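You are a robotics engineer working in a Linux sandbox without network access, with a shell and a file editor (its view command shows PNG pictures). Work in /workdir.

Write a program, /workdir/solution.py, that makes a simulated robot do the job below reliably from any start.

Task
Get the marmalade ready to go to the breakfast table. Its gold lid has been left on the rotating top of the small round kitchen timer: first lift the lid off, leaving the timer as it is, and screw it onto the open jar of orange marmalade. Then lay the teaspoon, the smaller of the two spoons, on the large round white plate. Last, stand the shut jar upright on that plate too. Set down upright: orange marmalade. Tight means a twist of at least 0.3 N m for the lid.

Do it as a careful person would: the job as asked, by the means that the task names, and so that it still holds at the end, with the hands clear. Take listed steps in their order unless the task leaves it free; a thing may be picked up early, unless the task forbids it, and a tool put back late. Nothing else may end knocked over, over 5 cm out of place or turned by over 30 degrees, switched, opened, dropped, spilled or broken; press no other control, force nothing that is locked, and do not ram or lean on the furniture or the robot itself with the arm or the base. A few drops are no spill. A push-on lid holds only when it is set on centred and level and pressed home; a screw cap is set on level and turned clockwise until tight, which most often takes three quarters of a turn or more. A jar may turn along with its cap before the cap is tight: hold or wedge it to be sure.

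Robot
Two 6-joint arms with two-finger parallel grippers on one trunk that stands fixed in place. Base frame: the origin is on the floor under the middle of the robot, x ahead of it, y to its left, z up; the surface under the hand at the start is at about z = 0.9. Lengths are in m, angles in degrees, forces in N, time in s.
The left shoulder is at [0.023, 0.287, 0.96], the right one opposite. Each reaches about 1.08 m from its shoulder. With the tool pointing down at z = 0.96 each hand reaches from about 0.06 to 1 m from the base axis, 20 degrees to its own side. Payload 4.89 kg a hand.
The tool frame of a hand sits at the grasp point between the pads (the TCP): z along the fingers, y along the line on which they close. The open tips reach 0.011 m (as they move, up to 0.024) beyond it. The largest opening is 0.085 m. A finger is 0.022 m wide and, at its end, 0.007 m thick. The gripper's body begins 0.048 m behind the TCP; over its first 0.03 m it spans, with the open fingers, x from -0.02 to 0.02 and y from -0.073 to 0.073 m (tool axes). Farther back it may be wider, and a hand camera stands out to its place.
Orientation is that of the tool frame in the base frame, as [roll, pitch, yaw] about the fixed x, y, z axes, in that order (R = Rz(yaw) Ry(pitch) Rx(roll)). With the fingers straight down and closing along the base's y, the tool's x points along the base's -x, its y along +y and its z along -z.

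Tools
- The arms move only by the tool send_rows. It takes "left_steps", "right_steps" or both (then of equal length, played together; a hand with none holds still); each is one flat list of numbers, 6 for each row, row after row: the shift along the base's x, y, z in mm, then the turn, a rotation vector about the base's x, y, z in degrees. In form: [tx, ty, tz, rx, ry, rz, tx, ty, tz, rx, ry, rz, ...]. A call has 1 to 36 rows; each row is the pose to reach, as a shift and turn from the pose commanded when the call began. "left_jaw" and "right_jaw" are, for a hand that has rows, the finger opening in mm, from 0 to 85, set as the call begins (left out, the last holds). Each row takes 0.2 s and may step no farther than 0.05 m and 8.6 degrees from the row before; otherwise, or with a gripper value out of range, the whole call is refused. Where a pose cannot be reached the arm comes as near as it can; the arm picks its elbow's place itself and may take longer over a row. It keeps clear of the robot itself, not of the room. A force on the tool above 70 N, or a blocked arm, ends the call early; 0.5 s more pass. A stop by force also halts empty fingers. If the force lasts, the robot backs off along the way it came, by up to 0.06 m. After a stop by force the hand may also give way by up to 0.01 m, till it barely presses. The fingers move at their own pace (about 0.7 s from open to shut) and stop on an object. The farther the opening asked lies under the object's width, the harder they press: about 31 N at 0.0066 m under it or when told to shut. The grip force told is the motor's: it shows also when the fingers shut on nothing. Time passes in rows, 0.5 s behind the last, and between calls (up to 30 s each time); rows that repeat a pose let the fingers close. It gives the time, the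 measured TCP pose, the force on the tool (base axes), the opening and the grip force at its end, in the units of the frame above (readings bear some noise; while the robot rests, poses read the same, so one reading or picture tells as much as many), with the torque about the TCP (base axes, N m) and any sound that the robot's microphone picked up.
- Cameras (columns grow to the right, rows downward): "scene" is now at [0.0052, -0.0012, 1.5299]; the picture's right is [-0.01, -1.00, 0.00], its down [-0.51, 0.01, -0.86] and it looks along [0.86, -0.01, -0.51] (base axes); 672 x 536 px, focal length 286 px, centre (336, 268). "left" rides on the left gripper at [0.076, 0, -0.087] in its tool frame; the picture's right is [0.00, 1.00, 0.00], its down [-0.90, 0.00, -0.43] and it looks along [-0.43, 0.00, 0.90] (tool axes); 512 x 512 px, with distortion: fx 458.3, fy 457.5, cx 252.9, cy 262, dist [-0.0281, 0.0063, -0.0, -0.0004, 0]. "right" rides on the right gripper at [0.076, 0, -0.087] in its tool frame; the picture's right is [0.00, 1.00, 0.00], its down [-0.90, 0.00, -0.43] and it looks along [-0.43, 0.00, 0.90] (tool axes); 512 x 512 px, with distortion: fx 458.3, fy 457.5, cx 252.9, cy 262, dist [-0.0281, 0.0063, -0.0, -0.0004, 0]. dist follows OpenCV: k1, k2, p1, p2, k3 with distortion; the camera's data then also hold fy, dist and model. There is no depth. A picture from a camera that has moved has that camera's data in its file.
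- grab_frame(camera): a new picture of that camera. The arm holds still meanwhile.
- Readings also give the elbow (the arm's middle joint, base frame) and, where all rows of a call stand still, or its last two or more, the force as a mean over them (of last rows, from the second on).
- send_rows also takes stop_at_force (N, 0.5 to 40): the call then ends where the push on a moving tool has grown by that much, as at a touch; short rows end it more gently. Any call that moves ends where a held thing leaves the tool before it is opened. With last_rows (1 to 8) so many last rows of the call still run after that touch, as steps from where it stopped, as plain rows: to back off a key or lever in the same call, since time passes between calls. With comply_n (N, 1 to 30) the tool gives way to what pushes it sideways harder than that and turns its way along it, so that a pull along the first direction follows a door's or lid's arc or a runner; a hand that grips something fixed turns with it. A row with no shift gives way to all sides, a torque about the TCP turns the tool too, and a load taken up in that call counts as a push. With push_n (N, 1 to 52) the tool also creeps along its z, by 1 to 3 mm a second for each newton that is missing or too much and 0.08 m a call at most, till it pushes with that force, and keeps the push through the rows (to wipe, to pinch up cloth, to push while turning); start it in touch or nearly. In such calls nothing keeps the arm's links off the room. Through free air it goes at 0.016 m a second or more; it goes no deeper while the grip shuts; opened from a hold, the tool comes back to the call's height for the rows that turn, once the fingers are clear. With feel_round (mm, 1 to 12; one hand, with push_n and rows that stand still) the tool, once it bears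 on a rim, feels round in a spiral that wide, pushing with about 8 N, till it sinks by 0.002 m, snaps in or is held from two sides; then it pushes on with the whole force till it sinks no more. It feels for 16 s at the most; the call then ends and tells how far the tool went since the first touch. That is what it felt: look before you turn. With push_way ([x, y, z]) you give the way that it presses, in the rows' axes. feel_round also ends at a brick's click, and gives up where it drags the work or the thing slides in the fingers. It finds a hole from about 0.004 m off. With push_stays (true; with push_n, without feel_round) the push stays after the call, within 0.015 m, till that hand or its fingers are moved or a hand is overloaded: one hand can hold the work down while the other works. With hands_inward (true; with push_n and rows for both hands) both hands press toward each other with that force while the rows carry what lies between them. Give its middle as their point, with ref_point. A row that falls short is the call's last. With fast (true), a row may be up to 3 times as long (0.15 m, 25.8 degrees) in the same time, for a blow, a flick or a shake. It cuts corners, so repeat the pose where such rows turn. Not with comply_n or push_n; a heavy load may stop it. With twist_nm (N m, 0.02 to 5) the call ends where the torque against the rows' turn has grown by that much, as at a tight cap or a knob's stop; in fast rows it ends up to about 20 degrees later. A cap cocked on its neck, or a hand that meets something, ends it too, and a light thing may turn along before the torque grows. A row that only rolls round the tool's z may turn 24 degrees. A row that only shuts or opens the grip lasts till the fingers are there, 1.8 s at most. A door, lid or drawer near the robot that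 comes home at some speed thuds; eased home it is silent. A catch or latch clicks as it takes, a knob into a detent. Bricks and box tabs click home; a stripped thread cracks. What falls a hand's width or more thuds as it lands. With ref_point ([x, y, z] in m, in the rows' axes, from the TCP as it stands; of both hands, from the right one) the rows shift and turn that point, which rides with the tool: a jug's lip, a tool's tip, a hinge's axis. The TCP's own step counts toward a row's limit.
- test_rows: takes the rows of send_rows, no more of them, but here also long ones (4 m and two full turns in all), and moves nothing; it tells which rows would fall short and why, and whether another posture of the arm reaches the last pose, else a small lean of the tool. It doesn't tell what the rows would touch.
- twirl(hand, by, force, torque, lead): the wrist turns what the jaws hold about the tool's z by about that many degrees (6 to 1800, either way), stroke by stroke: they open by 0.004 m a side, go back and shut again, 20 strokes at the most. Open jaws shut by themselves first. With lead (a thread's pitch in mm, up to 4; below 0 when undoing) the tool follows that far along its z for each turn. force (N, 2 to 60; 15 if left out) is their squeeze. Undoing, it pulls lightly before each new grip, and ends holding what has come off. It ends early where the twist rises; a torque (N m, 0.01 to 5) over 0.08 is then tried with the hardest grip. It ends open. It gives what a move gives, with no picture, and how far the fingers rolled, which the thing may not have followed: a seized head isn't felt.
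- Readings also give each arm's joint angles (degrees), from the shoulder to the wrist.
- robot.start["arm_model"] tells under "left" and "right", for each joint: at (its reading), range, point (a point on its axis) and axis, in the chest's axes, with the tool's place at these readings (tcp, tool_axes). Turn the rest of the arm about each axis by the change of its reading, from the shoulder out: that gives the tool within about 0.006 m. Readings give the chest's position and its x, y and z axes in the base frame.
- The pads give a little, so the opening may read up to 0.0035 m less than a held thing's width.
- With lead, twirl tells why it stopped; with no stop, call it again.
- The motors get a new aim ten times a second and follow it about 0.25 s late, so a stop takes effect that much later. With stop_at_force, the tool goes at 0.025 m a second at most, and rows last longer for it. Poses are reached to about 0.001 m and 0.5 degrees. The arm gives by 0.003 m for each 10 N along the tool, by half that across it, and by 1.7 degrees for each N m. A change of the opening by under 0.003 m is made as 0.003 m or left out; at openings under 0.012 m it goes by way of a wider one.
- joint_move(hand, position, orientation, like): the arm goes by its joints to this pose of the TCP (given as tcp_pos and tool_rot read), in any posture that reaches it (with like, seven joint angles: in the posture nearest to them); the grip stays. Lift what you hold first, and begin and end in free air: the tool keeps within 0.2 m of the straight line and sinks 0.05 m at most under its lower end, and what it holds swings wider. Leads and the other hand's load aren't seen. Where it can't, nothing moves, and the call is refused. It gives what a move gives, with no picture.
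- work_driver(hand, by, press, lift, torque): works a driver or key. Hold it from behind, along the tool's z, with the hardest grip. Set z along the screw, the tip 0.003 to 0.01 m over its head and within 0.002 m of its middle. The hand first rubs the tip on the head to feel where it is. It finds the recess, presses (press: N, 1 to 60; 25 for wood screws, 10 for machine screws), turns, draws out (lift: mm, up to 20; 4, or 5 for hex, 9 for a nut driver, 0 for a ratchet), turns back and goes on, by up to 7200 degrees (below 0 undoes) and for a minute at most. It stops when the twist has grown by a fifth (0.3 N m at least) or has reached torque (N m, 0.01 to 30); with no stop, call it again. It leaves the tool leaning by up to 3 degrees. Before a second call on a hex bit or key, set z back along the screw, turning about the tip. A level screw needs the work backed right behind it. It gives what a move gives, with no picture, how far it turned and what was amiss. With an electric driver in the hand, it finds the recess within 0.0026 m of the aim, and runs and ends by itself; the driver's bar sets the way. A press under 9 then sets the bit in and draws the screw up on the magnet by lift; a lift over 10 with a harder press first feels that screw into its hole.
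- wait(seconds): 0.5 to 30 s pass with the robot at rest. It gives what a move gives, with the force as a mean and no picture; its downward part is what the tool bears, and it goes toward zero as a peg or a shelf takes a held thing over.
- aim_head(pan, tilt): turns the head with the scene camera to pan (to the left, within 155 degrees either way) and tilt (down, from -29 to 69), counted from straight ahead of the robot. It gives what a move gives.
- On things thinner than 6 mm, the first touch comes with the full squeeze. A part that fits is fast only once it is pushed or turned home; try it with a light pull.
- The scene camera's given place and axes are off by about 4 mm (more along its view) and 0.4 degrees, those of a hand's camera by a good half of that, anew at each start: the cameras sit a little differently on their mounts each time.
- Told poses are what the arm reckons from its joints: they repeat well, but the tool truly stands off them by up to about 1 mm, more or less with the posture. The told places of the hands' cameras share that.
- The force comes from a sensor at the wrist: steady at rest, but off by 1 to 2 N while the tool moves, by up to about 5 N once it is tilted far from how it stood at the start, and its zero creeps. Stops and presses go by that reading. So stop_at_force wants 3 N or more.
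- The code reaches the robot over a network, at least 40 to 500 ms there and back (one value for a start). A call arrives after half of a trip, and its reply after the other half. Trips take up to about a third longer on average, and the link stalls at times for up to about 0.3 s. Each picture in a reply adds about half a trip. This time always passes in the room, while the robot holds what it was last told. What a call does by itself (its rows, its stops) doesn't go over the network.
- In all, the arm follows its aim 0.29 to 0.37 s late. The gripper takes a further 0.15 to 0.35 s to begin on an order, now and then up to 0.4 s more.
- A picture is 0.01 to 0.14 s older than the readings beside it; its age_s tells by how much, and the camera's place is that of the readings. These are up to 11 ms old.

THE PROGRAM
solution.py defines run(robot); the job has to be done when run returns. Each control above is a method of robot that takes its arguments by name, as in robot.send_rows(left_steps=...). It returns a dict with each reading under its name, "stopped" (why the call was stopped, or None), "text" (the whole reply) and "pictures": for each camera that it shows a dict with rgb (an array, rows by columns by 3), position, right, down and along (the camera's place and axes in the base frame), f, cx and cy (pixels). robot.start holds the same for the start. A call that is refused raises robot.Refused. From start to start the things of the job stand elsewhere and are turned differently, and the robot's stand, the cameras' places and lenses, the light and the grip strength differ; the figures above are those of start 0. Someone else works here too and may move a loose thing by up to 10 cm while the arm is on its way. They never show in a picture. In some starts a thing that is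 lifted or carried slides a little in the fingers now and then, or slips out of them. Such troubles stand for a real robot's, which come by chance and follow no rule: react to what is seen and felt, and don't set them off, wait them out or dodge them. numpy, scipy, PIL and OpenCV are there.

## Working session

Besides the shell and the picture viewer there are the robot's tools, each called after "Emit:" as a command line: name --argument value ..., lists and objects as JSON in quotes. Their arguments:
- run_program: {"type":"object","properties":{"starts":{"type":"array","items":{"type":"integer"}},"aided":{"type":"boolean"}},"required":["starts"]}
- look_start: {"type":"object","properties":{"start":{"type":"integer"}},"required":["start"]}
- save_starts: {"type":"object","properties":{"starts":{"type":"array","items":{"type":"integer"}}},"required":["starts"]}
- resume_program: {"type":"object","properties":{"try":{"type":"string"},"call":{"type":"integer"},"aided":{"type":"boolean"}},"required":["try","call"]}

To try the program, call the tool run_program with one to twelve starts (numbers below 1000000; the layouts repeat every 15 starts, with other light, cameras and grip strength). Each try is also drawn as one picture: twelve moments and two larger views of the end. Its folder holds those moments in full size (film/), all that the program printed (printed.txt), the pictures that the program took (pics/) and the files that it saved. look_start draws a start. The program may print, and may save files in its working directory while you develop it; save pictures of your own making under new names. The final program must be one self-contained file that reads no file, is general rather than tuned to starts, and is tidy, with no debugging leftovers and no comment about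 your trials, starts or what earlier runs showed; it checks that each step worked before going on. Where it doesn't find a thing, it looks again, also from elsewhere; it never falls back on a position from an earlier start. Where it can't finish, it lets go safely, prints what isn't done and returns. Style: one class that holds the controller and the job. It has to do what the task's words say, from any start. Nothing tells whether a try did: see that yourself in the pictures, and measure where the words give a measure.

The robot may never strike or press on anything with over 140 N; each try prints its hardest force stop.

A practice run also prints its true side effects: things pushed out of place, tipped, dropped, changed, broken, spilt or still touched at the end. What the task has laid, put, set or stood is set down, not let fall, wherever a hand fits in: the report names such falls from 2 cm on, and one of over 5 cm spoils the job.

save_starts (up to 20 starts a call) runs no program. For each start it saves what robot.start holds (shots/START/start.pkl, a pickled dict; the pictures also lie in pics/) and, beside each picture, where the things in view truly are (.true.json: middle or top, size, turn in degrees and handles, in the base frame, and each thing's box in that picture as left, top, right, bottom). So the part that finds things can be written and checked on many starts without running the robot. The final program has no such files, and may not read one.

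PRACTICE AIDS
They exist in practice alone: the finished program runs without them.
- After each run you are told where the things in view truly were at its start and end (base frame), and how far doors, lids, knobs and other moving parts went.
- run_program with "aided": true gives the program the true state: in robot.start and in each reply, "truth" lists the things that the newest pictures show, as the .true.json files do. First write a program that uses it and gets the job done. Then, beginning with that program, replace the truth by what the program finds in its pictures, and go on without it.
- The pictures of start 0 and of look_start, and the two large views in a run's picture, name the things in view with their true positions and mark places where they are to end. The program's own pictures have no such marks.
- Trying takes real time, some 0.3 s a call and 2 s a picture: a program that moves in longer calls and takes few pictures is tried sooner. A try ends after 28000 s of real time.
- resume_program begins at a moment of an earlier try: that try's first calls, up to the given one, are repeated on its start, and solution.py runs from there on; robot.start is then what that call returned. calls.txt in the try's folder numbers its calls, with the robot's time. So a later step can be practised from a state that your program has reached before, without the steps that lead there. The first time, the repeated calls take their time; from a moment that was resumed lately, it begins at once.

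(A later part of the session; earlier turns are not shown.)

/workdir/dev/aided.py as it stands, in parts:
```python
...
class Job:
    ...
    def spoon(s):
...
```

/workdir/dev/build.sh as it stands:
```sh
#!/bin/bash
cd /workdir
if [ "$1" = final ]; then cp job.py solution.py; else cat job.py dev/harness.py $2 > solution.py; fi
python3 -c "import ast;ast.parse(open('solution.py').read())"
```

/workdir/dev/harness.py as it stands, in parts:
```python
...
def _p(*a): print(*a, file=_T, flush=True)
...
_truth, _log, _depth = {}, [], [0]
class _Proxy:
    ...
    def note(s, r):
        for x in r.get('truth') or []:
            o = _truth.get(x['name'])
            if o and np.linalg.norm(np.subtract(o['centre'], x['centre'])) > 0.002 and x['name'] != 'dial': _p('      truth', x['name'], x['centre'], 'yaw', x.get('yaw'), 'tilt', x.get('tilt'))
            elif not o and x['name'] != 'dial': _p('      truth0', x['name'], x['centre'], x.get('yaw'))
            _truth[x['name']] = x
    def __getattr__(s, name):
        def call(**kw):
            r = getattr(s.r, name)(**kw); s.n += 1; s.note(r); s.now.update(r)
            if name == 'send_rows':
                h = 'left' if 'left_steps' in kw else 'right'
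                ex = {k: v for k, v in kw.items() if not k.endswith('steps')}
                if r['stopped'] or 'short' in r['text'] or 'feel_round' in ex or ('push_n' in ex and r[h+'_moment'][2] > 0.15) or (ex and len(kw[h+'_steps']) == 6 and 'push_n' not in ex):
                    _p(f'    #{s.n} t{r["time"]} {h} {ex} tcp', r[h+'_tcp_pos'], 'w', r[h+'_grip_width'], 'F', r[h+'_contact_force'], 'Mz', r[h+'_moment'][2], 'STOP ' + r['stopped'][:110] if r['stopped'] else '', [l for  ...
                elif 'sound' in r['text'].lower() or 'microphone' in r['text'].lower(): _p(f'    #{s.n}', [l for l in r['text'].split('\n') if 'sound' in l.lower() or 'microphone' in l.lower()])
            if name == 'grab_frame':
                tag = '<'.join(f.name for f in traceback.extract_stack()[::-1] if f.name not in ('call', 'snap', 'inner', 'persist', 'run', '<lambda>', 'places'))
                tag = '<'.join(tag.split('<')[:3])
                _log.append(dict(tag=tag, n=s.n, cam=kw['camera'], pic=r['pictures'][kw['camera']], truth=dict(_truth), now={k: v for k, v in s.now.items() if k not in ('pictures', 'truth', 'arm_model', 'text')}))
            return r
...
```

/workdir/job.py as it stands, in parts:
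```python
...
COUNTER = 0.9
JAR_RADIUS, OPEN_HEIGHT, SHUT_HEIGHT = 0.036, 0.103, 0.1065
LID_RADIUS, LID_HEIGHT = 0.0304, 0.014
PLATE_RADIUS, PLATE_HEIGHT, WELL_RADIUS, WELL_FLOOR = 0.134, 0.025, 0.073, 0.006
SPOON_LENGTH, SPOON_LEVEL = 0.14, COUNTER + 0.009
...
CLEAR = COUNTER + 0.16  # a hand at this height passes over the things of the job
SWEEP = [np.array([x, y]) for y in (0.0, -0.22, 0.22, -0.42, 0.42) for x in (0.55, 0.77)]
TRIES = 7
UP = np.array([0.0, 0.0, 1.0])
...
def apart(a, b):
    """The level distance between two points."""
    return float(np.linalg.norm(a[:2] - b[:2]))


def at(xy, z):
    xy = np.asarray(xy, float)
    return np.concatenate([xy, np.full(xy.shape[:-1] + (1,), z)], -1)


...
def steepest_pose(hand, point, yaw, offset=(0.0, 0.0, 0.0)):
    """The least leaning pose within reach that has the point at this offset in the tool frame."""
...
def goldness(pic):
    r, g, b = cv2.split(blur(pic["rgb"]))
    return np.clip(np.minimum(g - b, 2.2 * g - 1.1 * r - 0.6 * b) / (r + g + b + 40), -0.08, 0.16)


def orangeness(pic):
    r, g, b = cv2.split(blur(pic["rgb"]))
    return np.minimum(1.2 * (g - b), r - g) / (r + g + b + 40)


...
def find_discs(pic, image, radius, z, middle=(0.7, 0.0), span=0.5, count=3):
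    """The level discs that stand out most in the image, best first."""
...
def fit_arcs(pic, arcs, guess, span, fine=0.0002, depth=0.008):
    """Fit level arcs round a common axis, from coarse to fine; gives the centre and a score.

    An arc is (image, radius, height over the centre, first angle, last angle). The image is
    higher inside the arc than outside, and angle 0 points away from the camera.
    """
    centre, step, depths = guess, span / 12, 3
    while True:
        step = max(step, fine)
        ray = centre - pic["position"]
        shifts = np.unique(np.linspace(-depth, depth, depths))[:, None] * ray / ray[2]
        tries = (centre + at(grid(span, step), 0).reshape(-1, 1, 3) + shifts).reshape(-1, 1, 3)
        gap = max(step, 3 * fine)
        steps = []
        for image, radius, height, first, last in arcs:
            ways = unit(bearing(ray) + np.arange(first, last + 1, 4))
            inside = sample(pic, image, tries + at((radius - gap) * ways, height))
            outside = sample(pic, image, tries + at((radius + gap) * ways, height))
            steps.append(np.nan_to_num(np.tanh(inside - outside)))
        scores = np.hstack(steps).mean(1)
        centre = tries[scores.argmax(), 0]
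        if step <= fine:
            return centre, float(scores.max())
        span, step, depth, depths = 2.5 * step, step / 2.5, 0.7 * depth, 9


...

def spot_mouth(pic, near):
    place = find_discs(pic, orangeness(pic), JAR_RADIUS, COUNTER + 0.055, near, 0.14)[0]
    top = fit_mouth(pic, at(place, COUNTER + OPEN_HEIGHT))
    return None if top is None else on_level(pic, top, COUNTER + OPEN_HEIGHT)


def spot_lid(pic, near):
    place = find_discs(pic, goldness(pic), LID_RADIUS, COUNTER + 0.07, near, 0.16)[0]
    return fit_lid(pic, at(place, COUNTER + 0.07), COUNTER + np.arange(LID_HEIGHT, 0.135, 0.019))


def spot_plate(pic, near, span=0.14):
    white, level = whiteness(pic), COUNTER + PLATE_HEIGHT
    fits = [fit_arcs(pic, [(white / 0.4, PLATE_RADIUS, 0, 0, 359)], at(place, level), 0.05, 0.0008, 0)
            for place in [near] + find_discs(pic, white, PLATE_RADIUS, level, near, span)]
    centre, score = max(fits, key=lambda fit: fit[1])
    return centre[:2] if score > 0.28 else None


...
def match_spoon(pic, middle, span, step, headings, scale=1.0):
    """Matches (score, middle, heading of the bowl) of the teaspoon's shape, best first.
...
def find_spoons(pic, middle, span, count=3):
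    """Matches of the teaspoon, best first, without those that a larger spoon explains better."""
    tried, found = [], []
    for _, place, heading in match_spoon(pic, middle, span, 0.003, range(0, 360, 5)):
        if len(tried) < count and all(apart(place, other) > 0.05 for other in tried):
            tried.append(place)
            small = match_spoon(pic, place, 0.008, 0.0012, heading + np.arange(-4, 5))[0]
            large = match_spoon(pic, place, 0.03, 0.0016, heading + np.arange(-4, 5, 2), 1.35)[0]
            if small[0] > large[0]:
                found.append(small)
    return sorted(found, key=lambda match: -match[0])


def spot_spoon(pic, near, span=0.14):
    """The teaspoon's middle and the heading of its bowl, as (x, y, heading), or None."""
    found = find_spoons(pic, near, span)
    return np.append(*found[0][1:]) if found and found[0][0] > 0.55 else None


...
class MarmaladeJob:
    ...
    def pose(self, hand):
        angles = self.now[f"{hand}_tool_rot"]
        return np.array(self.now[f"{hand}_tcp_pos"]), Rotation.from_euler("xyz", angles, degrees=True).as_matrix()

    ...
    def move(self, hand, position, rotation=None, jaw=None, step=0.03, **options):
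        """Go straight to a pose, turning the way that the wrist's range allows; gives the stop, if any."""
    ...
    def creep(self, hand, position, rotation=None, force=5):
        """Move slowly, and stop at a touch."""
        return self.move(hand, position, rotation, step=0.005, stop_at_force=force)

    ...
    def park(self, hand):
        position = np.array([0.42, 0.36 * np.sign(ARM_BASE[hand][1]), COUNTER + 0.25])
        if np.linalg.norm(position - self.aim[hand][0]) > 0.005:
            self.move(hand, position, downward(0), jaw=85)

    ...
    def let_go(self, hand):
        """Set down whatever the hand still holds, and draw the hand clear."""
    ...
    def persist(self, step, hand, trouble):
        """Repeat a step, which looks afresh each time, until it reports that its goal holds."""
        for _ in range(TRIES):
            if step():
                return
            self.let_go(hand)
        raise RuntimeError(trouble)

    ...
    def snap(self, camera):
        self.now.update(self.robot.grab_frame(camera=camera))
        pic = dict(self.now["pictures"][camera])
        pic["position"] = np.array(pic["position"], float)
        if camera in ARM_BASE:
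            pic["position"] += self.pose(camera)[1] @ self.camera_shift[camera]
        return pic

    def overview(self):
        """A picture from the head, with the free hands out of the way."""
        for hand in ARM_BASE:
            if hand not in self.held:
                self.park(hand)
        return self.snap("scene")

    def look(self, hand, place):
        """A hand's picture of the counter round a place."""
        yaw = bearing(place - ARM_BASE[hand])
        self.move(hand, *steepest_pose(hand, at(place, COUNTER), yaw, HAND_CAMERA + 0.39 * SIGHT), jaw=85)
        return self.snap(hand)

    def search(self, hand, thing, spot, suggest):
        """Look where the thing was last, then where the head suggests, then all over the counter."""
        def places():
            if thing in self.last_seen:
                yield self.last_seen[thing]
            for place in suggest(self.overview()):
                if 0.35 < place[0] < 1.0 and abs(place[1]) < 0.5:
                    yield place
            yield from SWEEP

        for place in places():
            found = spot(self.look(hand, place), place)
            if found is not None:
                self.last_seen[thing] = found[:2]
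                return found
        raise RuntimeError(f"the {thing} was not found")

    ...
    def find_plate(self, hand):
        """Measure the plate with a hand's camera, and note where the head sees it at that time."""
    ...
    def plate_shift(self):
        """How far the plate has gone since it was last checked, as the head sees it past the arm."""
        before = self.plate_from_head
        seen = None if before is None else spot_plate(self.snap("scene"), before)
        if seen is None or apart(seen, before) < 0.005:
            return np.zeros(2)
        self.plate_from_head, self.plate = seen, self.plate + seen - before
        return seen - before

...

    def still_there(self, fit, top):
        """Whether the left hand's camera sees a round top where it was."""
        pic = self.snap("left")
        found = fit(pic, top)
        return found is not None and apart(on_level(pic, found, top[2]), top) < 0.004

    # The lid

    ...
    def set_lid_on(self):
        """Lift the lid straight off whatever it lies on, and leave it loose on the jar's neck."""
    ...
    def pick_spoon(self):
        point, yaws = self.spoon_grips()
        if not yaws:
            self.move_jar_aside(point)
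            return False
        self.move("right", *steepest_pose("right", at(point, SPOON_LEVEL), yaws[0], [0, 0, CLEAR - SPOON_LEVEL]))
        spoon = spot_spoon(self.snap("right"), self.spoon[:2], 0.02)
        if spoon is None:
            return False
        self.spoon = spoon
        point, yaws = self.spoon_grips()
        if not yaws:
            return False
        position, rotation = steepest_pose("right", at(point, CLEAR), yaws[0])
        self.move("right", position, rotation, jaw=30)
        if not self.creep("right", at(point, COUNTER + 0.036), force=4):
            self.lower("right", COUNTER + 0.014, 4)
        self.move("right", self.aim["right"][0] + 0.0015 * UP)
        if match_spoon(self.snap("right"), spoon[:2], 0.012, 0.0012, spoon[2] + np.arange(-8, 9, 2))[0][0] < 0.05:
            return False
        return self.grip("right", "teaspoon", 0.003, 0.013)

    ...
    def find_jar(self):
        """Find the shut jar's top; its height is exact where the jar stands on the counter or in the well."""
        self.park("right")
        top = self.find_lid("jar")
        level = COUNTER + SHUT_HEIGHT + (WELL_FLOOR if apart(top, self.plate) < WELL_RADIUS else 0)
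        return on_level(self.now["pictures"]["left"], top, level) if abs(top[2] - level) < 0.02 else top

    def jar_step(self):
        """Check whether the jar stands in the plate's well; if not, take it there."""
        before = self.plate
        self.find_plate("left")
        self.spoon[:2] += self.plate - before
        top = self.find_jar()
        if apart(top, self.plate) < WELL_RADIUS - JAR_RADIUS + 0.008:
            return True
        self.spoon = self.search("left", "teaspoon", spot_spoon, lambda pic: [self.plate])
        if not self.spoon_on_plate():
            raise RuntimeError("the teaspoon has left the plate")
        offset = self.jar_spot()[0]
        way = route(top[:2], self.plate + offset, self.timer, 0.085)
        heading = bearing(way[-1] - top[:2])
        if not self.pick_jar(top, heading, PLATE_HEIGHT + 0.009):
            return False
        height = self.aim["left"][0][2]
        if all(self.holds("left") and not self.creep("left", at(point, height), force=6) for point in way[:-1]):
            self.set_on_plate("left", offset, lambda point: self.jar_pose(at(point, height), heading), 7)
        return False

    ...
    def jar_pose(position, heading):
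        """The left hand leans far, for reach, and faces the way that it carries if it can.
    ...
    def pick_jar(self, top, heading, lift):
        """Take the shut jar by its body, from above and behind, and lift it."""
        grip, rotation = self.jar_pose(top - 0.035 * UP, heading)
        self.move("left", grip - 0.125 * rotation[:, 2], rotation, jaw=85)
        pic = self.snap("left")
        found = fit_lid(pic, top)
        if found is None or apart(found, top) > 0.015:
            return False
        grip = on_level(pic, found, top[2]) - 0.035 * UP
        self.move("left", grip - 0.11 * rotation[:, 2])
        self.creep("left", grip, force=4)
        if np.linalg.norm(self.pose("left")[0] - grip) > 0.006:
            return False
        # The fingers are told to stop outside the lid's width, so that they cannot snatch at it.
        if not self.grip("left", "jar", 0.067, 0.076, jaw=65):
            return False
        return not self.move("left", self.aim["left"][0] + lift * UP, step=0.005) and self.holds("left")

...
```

View /tmp/m.png

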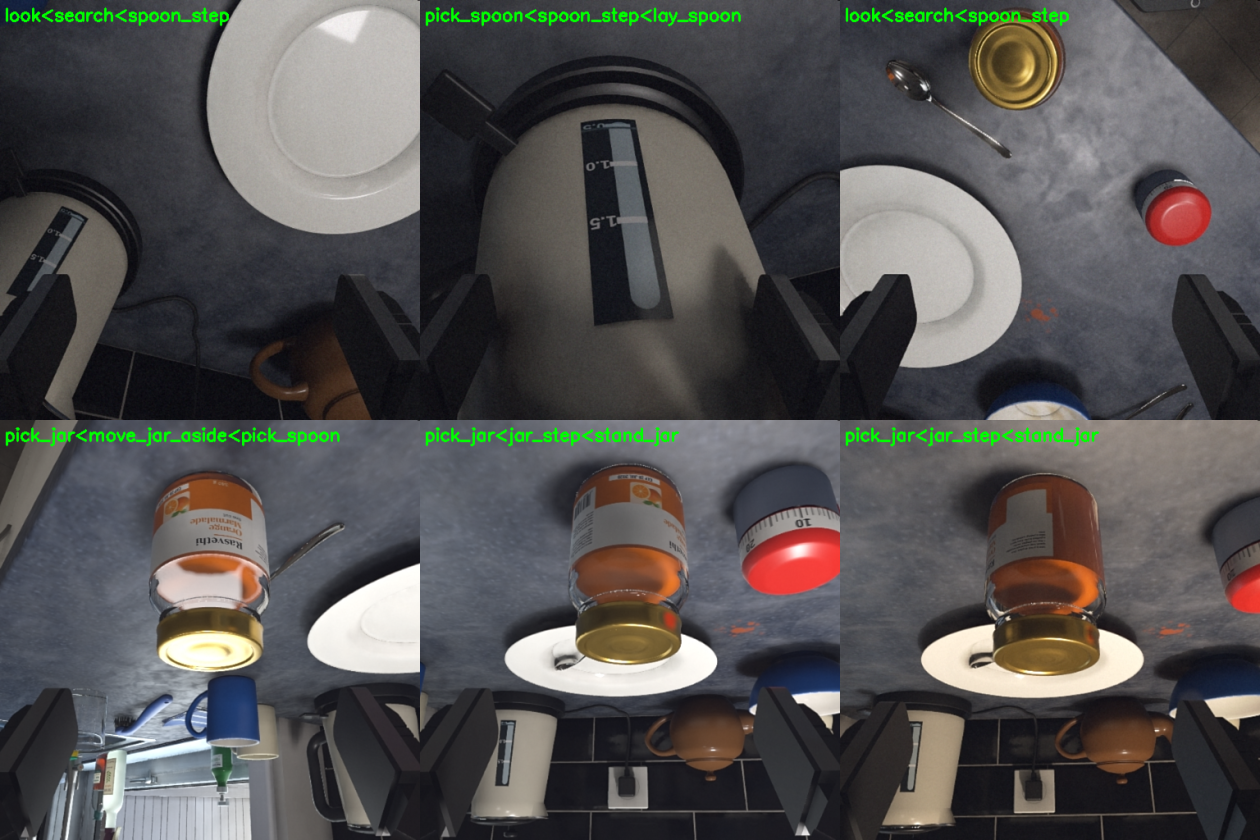

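```bash
cd /workdir && python3 - <<'E'
s=open('job.py').read()
def rep(a,b,n=1):
    global s
    assert s.count(a)==n,(a,s.count(a)); s=s.replace(a,b)
rep("        gap = max(step, 3 * fine)\n","        gap = max(step, 1.4 * (ray @ ray) / abs(ray[2]) / pic[\"f\"])\n")
rep('''def spot_mouth(pic, near):
    place = find_discs(pic, orangeness(pic), JAR_RADIUS, COUNTER + 0.055, near, 0.14)[0]''','''def spot_mouth(pic, near, span):
    place = find_discs(pic, orangeness(pic), JAR_RADIUS, COUNTER + 0.055, near, span)[0]''')
rep('''def spot_lid(pic, near):
    place = find_discs(pic, goldness(pic), LID_RADIUS, COUNTER + 0.07, near, 0.16)[0]''','''def spot_lid(pic, near, span):
    place = find_discs(pic, goldness(pic), LID_RADIUS, COUNTER + 0.07, near, span)[0]''')
rep("def spot_plate(pic, near, span=0.14):","def spot_plate(pic, near, span):")
rep("def spot_spoon(pic, near, span=0.14):","def spot_spoon(pic, near, span):")
rep('''            if small[0] > large[0]:
                found.append(small)''','''            if small[0] > max(large[0], 0.6):
                found.append(small)''')
rep("np.append(*found[0][1:]) if found and found[0][0] > 0.55 else None","np.append(*found[0][1:]) if found else None")
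rep('''            found = spot(self.look(hand, place), place)
''','''            found = spot(self.look(hand, place), place, 0.14)
            if found is not None and apart(found, place) > 0.06:  # make sure of it from straight ahead
                found = spot(self.look(hand, found[:2]), found[:2], 0.04)
''')
rep('spot_plate(self.snap("scene"), before)','spot_plate(self.snap("scene"), before, 0.14)')
rep("if 0.35 < place[0] < 1.0 and","if 0.38 < place[0] < 1.0 and")
rep("TRIES = 7","TRIES = 10")
rep('''        self.move("right", *steepest_pose("right", at(point, SPOON_LEVEL), yaws[0], [0, 0, CLEAR - SPOON_LEVEL]))
''','''        hover = steepest_pose("right", at(point, SPOON_LEVEL), yaws[0], [0, 0, CLEAR - SPOON_LEVEL])
        if self.creep("right", *hover, force=6):
            return False
''')
rep('''        top = self.find_jar()
        if apart(top, self.plate) < WELL_RADIUS - JAR_RADIUS + 0.008:
            return True
''','''        top = self.find_jar()
        if apart(top, self.plate) < WELL_RADIUS - JAR_RADIUS + 0.008:
            return True
''')
rep('''        before = self.plate
        self.find_plate("left")
        self.spoon[:2] += self.plate - before
''','''        self.find_plate("left")
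''')
a=s.index('        grip, rotation = self.jar_pose(top - 0.035 * UP, heading)'); b=s.index("        # The fingers are told to stop")
s=s[:a]+'''        grip, rotation = self.jar_pose(top - 0.034 * UP, heading)
        grip = grip - 0.005 * at(rotation[:2, 2], 0)
        self.move("left", grip + 0.1 * UP, rotation, jaw=85)
        if not self.still_there(fit_lid, top, 0.008):
            return False
        self.creep("left", grip, force=4)
        if self.pose("left")[0][2] > grip[2] + 0.006:
            return False
'''+s[b:]
rep("def still_there(self, fit, top):","def still_there(self, fit, top, tolerance=0.004):")
rep("top) < 0.004\n\n    # The lid","top) < tolerance\n\n    # The lid")
open('job.py','w').write(s)
h=open('dev/harness.py').read()
h=h.replace("            o = _truth.get(x['name'])\n","            if x['name'] in ('mug', 'dial') or 'drawer' in x['name'] or 'door' in x['name']: continue\n            o = _truth.get(x['name'])\n")
h=h.replace("elif not o and x['name'] != 'dial':","elif not o and x['name'] in ('orange marmalade jar', 'teaspoon', 'dinner plate', 'lid', 'spoon', 'fork'):")
h=h.replace("r['stopped'][:110]","r['stopped'].replace('the force on the tool changed by as much as was asked', 'TOUCH').split(';')[0]")
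open('dev/harness.py','w').write(h)
E
cat > dev/x1.py <<'E'
def _main(robot):
    j = MarmaladeJob(robot); j.now.update(robot.aim_head(pan=0, tilt=42)); j.overview()
    for n in ('spoon', 'fork'):
        for d in ((0, 0), (0.03, -0.04)):
            c = np.array([0.755, 0.335] if n == 'spoon' else [0.775, 0.425]) + d
            pic = j.look('left', c)
            for m in match_spoon(pic, c, 0.1, 0.003, range(0, 360, 5))[:1]:
                _p(n, m, match_spoon(pic, m[1], 0.008, 0.0012, m[2] + np.arange(-4, 5))[0], match_spoon(pic, m[1], 0.03, 0.0016, m[2] + np.arange(-4, 5, 2), 1.35)[0])
            spot_spoon(pic, c, 0.14)
    j.park('left')
    for c in SWEEP: spot_spoon(j.look('right', c), c, 0.14)
    j.park('right')
    j.move('right', np.array([0.8, -0.42, 1.25])); j.move('right', np.array([0.93, -0.42, 1.25])); _p(j.now['text']); j.move('right', np.array([0.7, -0.42, 1.25])); _p('aim', j.aim['right'][0], j.pose('right')[0])
    j.aim['right'] = j.pose('right'); j.park('right')
    j.persist(j.hold_jar, 'right', 'x')
    true = j.mouth.copy()
    for off in ((0.002, 0), (0, 0.003), (-0.004, 0), (0.004, -0.004)):
        j.mouth = true + at(off, 0); _p('OFFSET', off); j.set_lid_on(); j.let_go('left')
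E
dev/build.sh dev dev/x1.py
```

```text
(no output)
```

Emit:
run_program --starts '[5]' --aided true

```text
start 5: the program ran to its end; ended at 273 s after 133 calls; force stops 0; side effects: jam is still touched; picture: runs/011_start5/film.png
truly, at the start (base frame, m): orange marmalade jar middle [0.484, -0.084, 0.951], turned -122.0 degrees; teaspoon middle [0.566, -0.103, 0.907], turned -90.0 degrees; dinner plate middle [0.75, -0.04, 0.912], turned -90.0 degrees; kitchen timer middle [0.493, 0.117, 0.917], turned -146.0 degrees; lid middle [0.493, 0.117, 0.964], turned -146.0 degrees; dial middle [0.493, 0.117, 0.948], turned to 0.0 degrees (shut 0.0, open 355.0); mug middle [0.74, -0.37, 0.947], turned -125.0 degrees; cereal bowl middle [0.815, 0.215, 0.934], turned -90.0 degrees; spoon middle [0.755, 0.335, 0.909], turned -16.0 degrees; fork middle [0.775, 0.425, 0.911], turned 18.0 degrees; cutlery drawer middle [0.609, 0.15, 0.754], slid to 0.0 (shut 0.0, open 0.4); tumbler middle [0.6, -0.57, 0.946], turned -90.0 degrees
truly, at the end (base frame, m): orange marmalade jar middle [0.483, -0.083, 0.953], turned -122.0 degrees; teaspoon middle [0.566, -0.103, 0.907], turned -90.0 degrees; dinner plate middle [0.75, -0.04, 0.912], turned -90.0 degrees; kitchen timer middle [0.493, 0.117, 0.917], turned -146.0 degrees; lid middle [0.483, -0.083, 1.004], turned -146.0 degrees; dial middle [0.493, 0.117, 0.948], turned to 0.0 degrees (shut 0.0, open 355.0); cutlery drawer middle [0.609, 0.15, 0.754], slid to 0.0 (shut 0.0, open 0.4); mug middle [0.74, -0.37, 0.947], turned -125.0 degrees; utensil drawer middle [0.608, 0.15, 0.6], slid to 0.0 (shut 0.0, open 0.4); cereal bowl middle [0.815, 0.215, 0.934], turned -90.0 degrees
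truly, parts that move: dial turns from 0 (shut) to 355 (open) degrees: 0 at the start, 0 to 0 on the way, 0 at the end; cutlery drawer slides from 0 (shut) to 400 (open) mm: 0 at the start, 0 to 0 on the way, 0 at the end; kettle lid turns from 0 (shut) to 82 (open) degrees: -0 at the start, -0 to -0 on the way, -0 at the end; kettle switch turns from 0 (shut) to 14 (open) degrees: 0 at the start, 0 to 0 on the way, 0 at the end; utensil drawer slides from 0 (shut) to 400 (open) mm: 0 at the start, 0 to 0 on the way, 0 at the end
```

```bash
cd /workdir; cat runs/011_start5/trace.txt | cut -c1-260 | head -120; cat dev/x1.py
```

```text
      truth0 orange marmalade jar [0.484, -0.084, 0.951] -122.0
      truth0 teaspoon [0.566, -0.103, 0.907] -90.0
      truth0 dinner plate [0.75, -0.04, 0.912] -90.0
      truth0 lid [0.493, 0.117, 0.964] -146.0
      truth0 spoon [0.755, 0.335, 0.909] -16.0
      truth0 fork [0.775, 0.425, 0.911] 18.0
spoon (0.8439531326293945, array([0.76778952, 0.42266087]), 20.0) (0.8238173127174377, array([0.76893708, 0.42301172]), 17.0) (0.7803617715835571, array([0.76371887, 0.4196559 ]), 18.0)
#6 pic1 find_spoons -> ((0.8238,[0.7689, 0.423],17.0000))
#6 pic1 spot_spoon -> [0.7689, 0.423, 17.0]
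spoon (0.45379137992858887, array([0.76746103, 0.33386367]), 345.0) (0.42568936944007874, array([0.77348395, 0.32852284]), 345.0) (1.0438241958618164, array([0.7589054 , 0.33284326]), 345.0)
#8 pic2 find_spoons -> ((0.8108,[0.7696, 0.4216],18.0000))
#8 pic2 spot_spoon -> [0.7696, 0.4216, 18.0]
fork (0.462669312953949, array([0.77700983, 0.32818078]), 345.0) (0.2847920060157776, array([0.77700983, 0.32818078]), 344.0) (0.8735771179199219, array([0.75887816, 0.33469559]), 345.0)
#10 pic3 find_spoons -> ()
#10 pic3 spot_spoon -> None
fork (0.6300401091575623, array([0.7547541 , 0.41779252]), 20.0) (0.44746577739715576, array([0.75704923, 0.41849421]), 17.0) (0.6725865006446838, array([0.77605776, 0.4247145 ]), 18.0)
#12 pic4 find_spoons -> ()
#12 pic4 spot_spoon -> None
#15 pic5 find_spoons -> ((1.0993,[0.5651, -0.105],271.0000))
#15 pic5 spot_spoon -> [0.5651, -0.105, 271.0]
#17 pic6 find_spoons -> ()
#17 pic6 spot_spoon -> None
#19 pic7 find_spoons -> ((1.1370,[0.5662, -0.1102],272.0000))
#19 pic7 spot_spoon -> [0.5662, -0.1102, 272.0]
#21 pic8 find_spoons -> ()
#21 pic8 spot_spoon -> None
#23 pic9 find_spoons -> ()
#23 pic9 spot_spoon -> None
#25 pic10 find_spoons -> ()
#25 pic10 spot_spoon -> None
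#27 pic11 find_spoons -> ()
#27 pic11 spot_spoon -> None
#29 pic12 find_spoons -> ()
#29 pic12 spot_spoon -> None
#31 pic13 find_spoons -> ()
#31 pic13 spot_spoon -> None
#33 pic14 find_spoons -> ()
#33 pic14 spot_spoon -> None
    #35 t85.0 right {} tcp [0.7946, -0.4192, 1.2485] w 0.0852 F [-0.1, -0.2, -0.1] Mz -0.01  ['right hand out of reach, approached as far as the arm can: row 14 (row 14: joint 3 at its end (1 is at the shoulder); short by 0.006 m and 0.0 degrees)']
    #36 t86.8 right {} tcp [0.7972, -0.4193, 1.2468] w 0.0852 F [-0.2, 0.0, -0.3] Mz -0.01  ['right hand out of reach, approached as far as the arm can: row 1 (row 1: joint 3 at its end (1 is at the shoulder); short by 0.024 m and 0.0 degrees)']
time: 86.8
left_tcp_pos: [0.4198, 0.3603, 1.1501]
left_tool_rot: [-179.8, -0.1, 179.9]
left_contact_force: [-0.3, 0.6, -0.1]
left_moment: [-0.07, -0.03, 0.0]
left_grip_width: 0.0852
left_grasp_force: 0.1
left_joint angles: [-12.2, -20.8, 0.0, 105.7, 84.8, 89.9, -12.3]
left_elbow: [-0.0859, 0.381, 1.3568]
right_tcp_pos: [0.7972, -0.4193, 1.2468]
right_tool_rot: [-179.9, 0.4, -180.0]
right_contact_force: [-0.2, 0.0, -0.3]
right_moment: [0.01, -0.01, -0.01]
right_grip_width: 0.0852
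right_grasp_force: 0.1
right_joint angles: [-10.4, 49.2, 0.0, 1.1, 50.7, 90.1, -10.4]
right_elbow: [0.3782, -0.4709, 1.2382]
right hand out of reach, approached as far as the arm can: row 1 (row 1: joint 3 at its end (1 is at the shoulder); short by 0.024 m and 0.0 degrees)
right joints allow a turn about the tool's z of: [180.0, -160.0]
chest position: [-0.0, 0.0001, 0.9601]
chest axes: [[1.0, 0.0, 0.0001], [0.0, 1.0, 0.0], [-0.0001, 0.0, 1.0]]
head pan, tilt: [-0.1, 42.0]
aim [ 0.7  -0.42  1.25] [ 0.567  -0.4192  1.2469]
0.76 #41 pic16 spot_mouth -> [0.4821, -0.0834, 1.003]
0.74 0.71 0.69 #47 pic19 pinpoint -> [0.4845, -0.0837, 1.003]
0.65 #52 pic20 still_there -> True
0.57 #54 pic21 still_there -> True
    #55 t128.2 right {'right_jaw': 0} tcp [0.4838, -0.0848, 0.9381] w 0.0712 F [0.1, 0.0, -3.2] Mz 0.26  
0.59 0.68 0.68 #61 pic24 pinpoint -> [0.4841, -0.0835, 1.0031]
#61 pic24 hold_jar -> True
OFFSET (0.002, 0)
0.55 0.55 0.86 0.86 0.43 0.42 0.31 #65 pic26 spot_lid -> [0.4963, 0.1148, 0.9634]
0.76 0.80 0.81 #71 pic29 pinpoint -> [0.4936, 0.1171, 0.9713]
0.72 #74 pic30 still_there -> True
    #75 t163.3 left {'left_jaw': 0} tcp [0.4935, 0.1176, 0.9808] w 0.0604 F [0.4, 0.6, 0.2] Mz 0.02  
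      truth lid [0.492, 0.117, 1.022] yaw -146.0 tilt 0
      truth lid [0.484, -0.084, 1.022] yaw -146.0 tilt 0
      truth lid [0.485, -0.084, 1.01] yaw -146.0 tilt 0
    #78 t173.1 left {'stop_at_force': 5} tcp [0.486, -0.0831, 1.0271] w 0.0604 F [1.5, 0.2, 1.5] Mz 0.0 STOP stopped in row 9 (left hand): TOUCH 
      truth lid [0.484, -0.084, 1.003] yaw -146.0 tilt 0
    #79 t177.1 left {'push_n': 8, 'feel_round': 5} tcp [0.4843, -0.0832, 1.0196] w 0.0604 F [0.1, -0.1, 0.6] Mz 0.0 STOP stopped in row 2 (left hand): it sank and bears again, or is held from two sides 
    #80 t178.4 left {'left_jaw': 76} tcp [0.4843, -0.0832, 1.0196] w 0.0768 F [0.5, -0.1, 0.0] Mz 0.0  
0.68 0.67 0.66 #88 pic33 pinpoint -> [0.484, -0.0838, 1.0094]
#88 pic33 set_lid_on -> True
OFFSET (0, 0.003)
0.29 0.32 0.35 0.52 0.72 0.72 0.71 #90 pic34 spot_lid -> [0.4838, -0.0841, 1.0103]
0.68 0.68 0.67 #96 pic37 pinpoint -> [0.4841, -0.0839, 1.0091]
0.62 #99 pic38 still_there -> True
    #100 t216.1 left {'left_jaw': 0} tcp [0.4843, -0.0836, 1.0181] w 0.0604 F [1.2, 0.4, -0.1] Mz 0.01  
    #101 t217.3 left {'stop_at_force': 8} tcp [0.4843, -0.0836, 1.0181] w 0.0604 F [-0.4, 1.5, 1.2] Mz 0.02 STOP stopped in row 3 (left hand): TOUCH 
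    #102 t218.7 left {'left_jaw': 76} tcp [0.4844, -0.0837, 1.0191] w 0.0768 F [0.9, 0.3, -0.6] Mz 0.01  
#102 pic38 set_lid_on -> False
OFFSET (-0.004, 0)
0.29 0.31 0.34 0.53 0.72 0.72 0.72 #105 pic39 spot_lid -> [0.4836, -0.0841, 1.0103]
0.68 0.68 0.66 #111 pic42 pinpoint -> [0.4841, -0.084, 1.0098]
0.63 #114 pic43 still_there -> True
    #115 t242.2 left {'left_jaw': 0} tcp [0.4844, -0.084, 1.0197] w 0.0604 F [0.1, 0.3, 0.7] Mz 0.0  
      truth lid [0.484, -0.084, 1.004] yaw -146.0 tilt 0
    #116 t243.7 left {'stop_at_force': 8} tcp [0.4845, -0.0841, 1.0213] w 0.0604 F [0.6, 0.0, -0.1] Mz 0.01 STOP stopped in row 3 (left hand): TOUCH 
    #117 t245.0 left {'left_jaw': 76} tcp [0.4847, -0.0841, 1.0211] w 0.0768 F [0.8, 0.3, -0.1] Mz 0.01  
#117 pic43 set_lid_on -> False
OFFSET (0.004, -0.004)
0.28 0.32 0.35 0.52 0.72 0.72 0.71 #120 pic44 spot_lid -> [0.484, -0.084, 1.0103]
0.68 0.67 0.66 #126 pic47 pinpoint -> [0.4843, -0.0835, 1.01]
0.63 #129 pic48 still_there -> True
    #130 t268.7 left {'left_jaw': 0} tcp [0.4845, -0.0835, 1.0187] w 0.0604 F [1.5, 0.2, 1.7] Mz -0.02  
      truth orange marmalade jar [0.483, -0.083, 0.954] yaw -122.0 tilt 0
      truth lid [0.483, -0.083, 1.005] yaw -146.0 tilt 0
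    #131 t270.0 left {'stop_at_force': 8} tcp [0.4837, -0.0833, 1.0209] w 0.0604 F [-0.1, 0.6, -1.4] Mz 0.01 STOP stopped in row 3 (left hand): TOUCH 
    #132 t271.3 left {'left_jaw': 76} tcp [0.484, -0.0834, 1.0206] w 0.0768 F [0.2, 1.1, -0.4] Mz 0.0  
#132 pic48 set_lid_on -> False
def _main(robot):
    j = MarmaladeJob(robot); j.now.update(robot.aim_head(pan=0, tilt=42)); j.overview()
    for n in ('spoon', 'fork'):
        for d in ((0, 0), (0.03, -0.04)):
            c = np.array([0.755, 0.335] if n == 'spoon' else [0.775, 0.425]) + d
            pic = j.look('left', c)
            for m in match_spoon(pic, c, 0.1, 0.003, range(0, 360, 5))[:1]:
                _p(n, m, match_spoon(pic, m[1], 0.008, 0.0012, m[2] + np.arange(-4, 5))[0], match_spoon(pic, m[1], 0.03, 0.0016, m[2] + np.arange(-4, 5, 2), 1.35)[0])
            spot_spoon(pic, c, 0.14)
    j.park('left')
    for c in SWEEP: spot_spoon(j.look('right', c), c, 0.14)
    j.park('right')
    j.move('right', np.array([0.8, -0.42, 1.25])); j.move('right', np.array([0.93, -0.42, 1.25])); _p(j.now['text']); j.move('right', np.array([0.7, -0.42, 1.25])); _p('aim', j.aim['right'][0], j.pose('right')[0])
    j.aim['right'] = j.pose('right'); j.park('right')
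    j.persist(j.hold_jar, 'right', 'x')
    true = j.mouth.copy()
    for off in ((0.002, 0), (0, 0.003), (-0.004, 0), (0.004, -0.004)):
        j.mouth = true + at(off, 0); _p('OFFSET', off); j.set_lid_on(); j.let_go('left')
```

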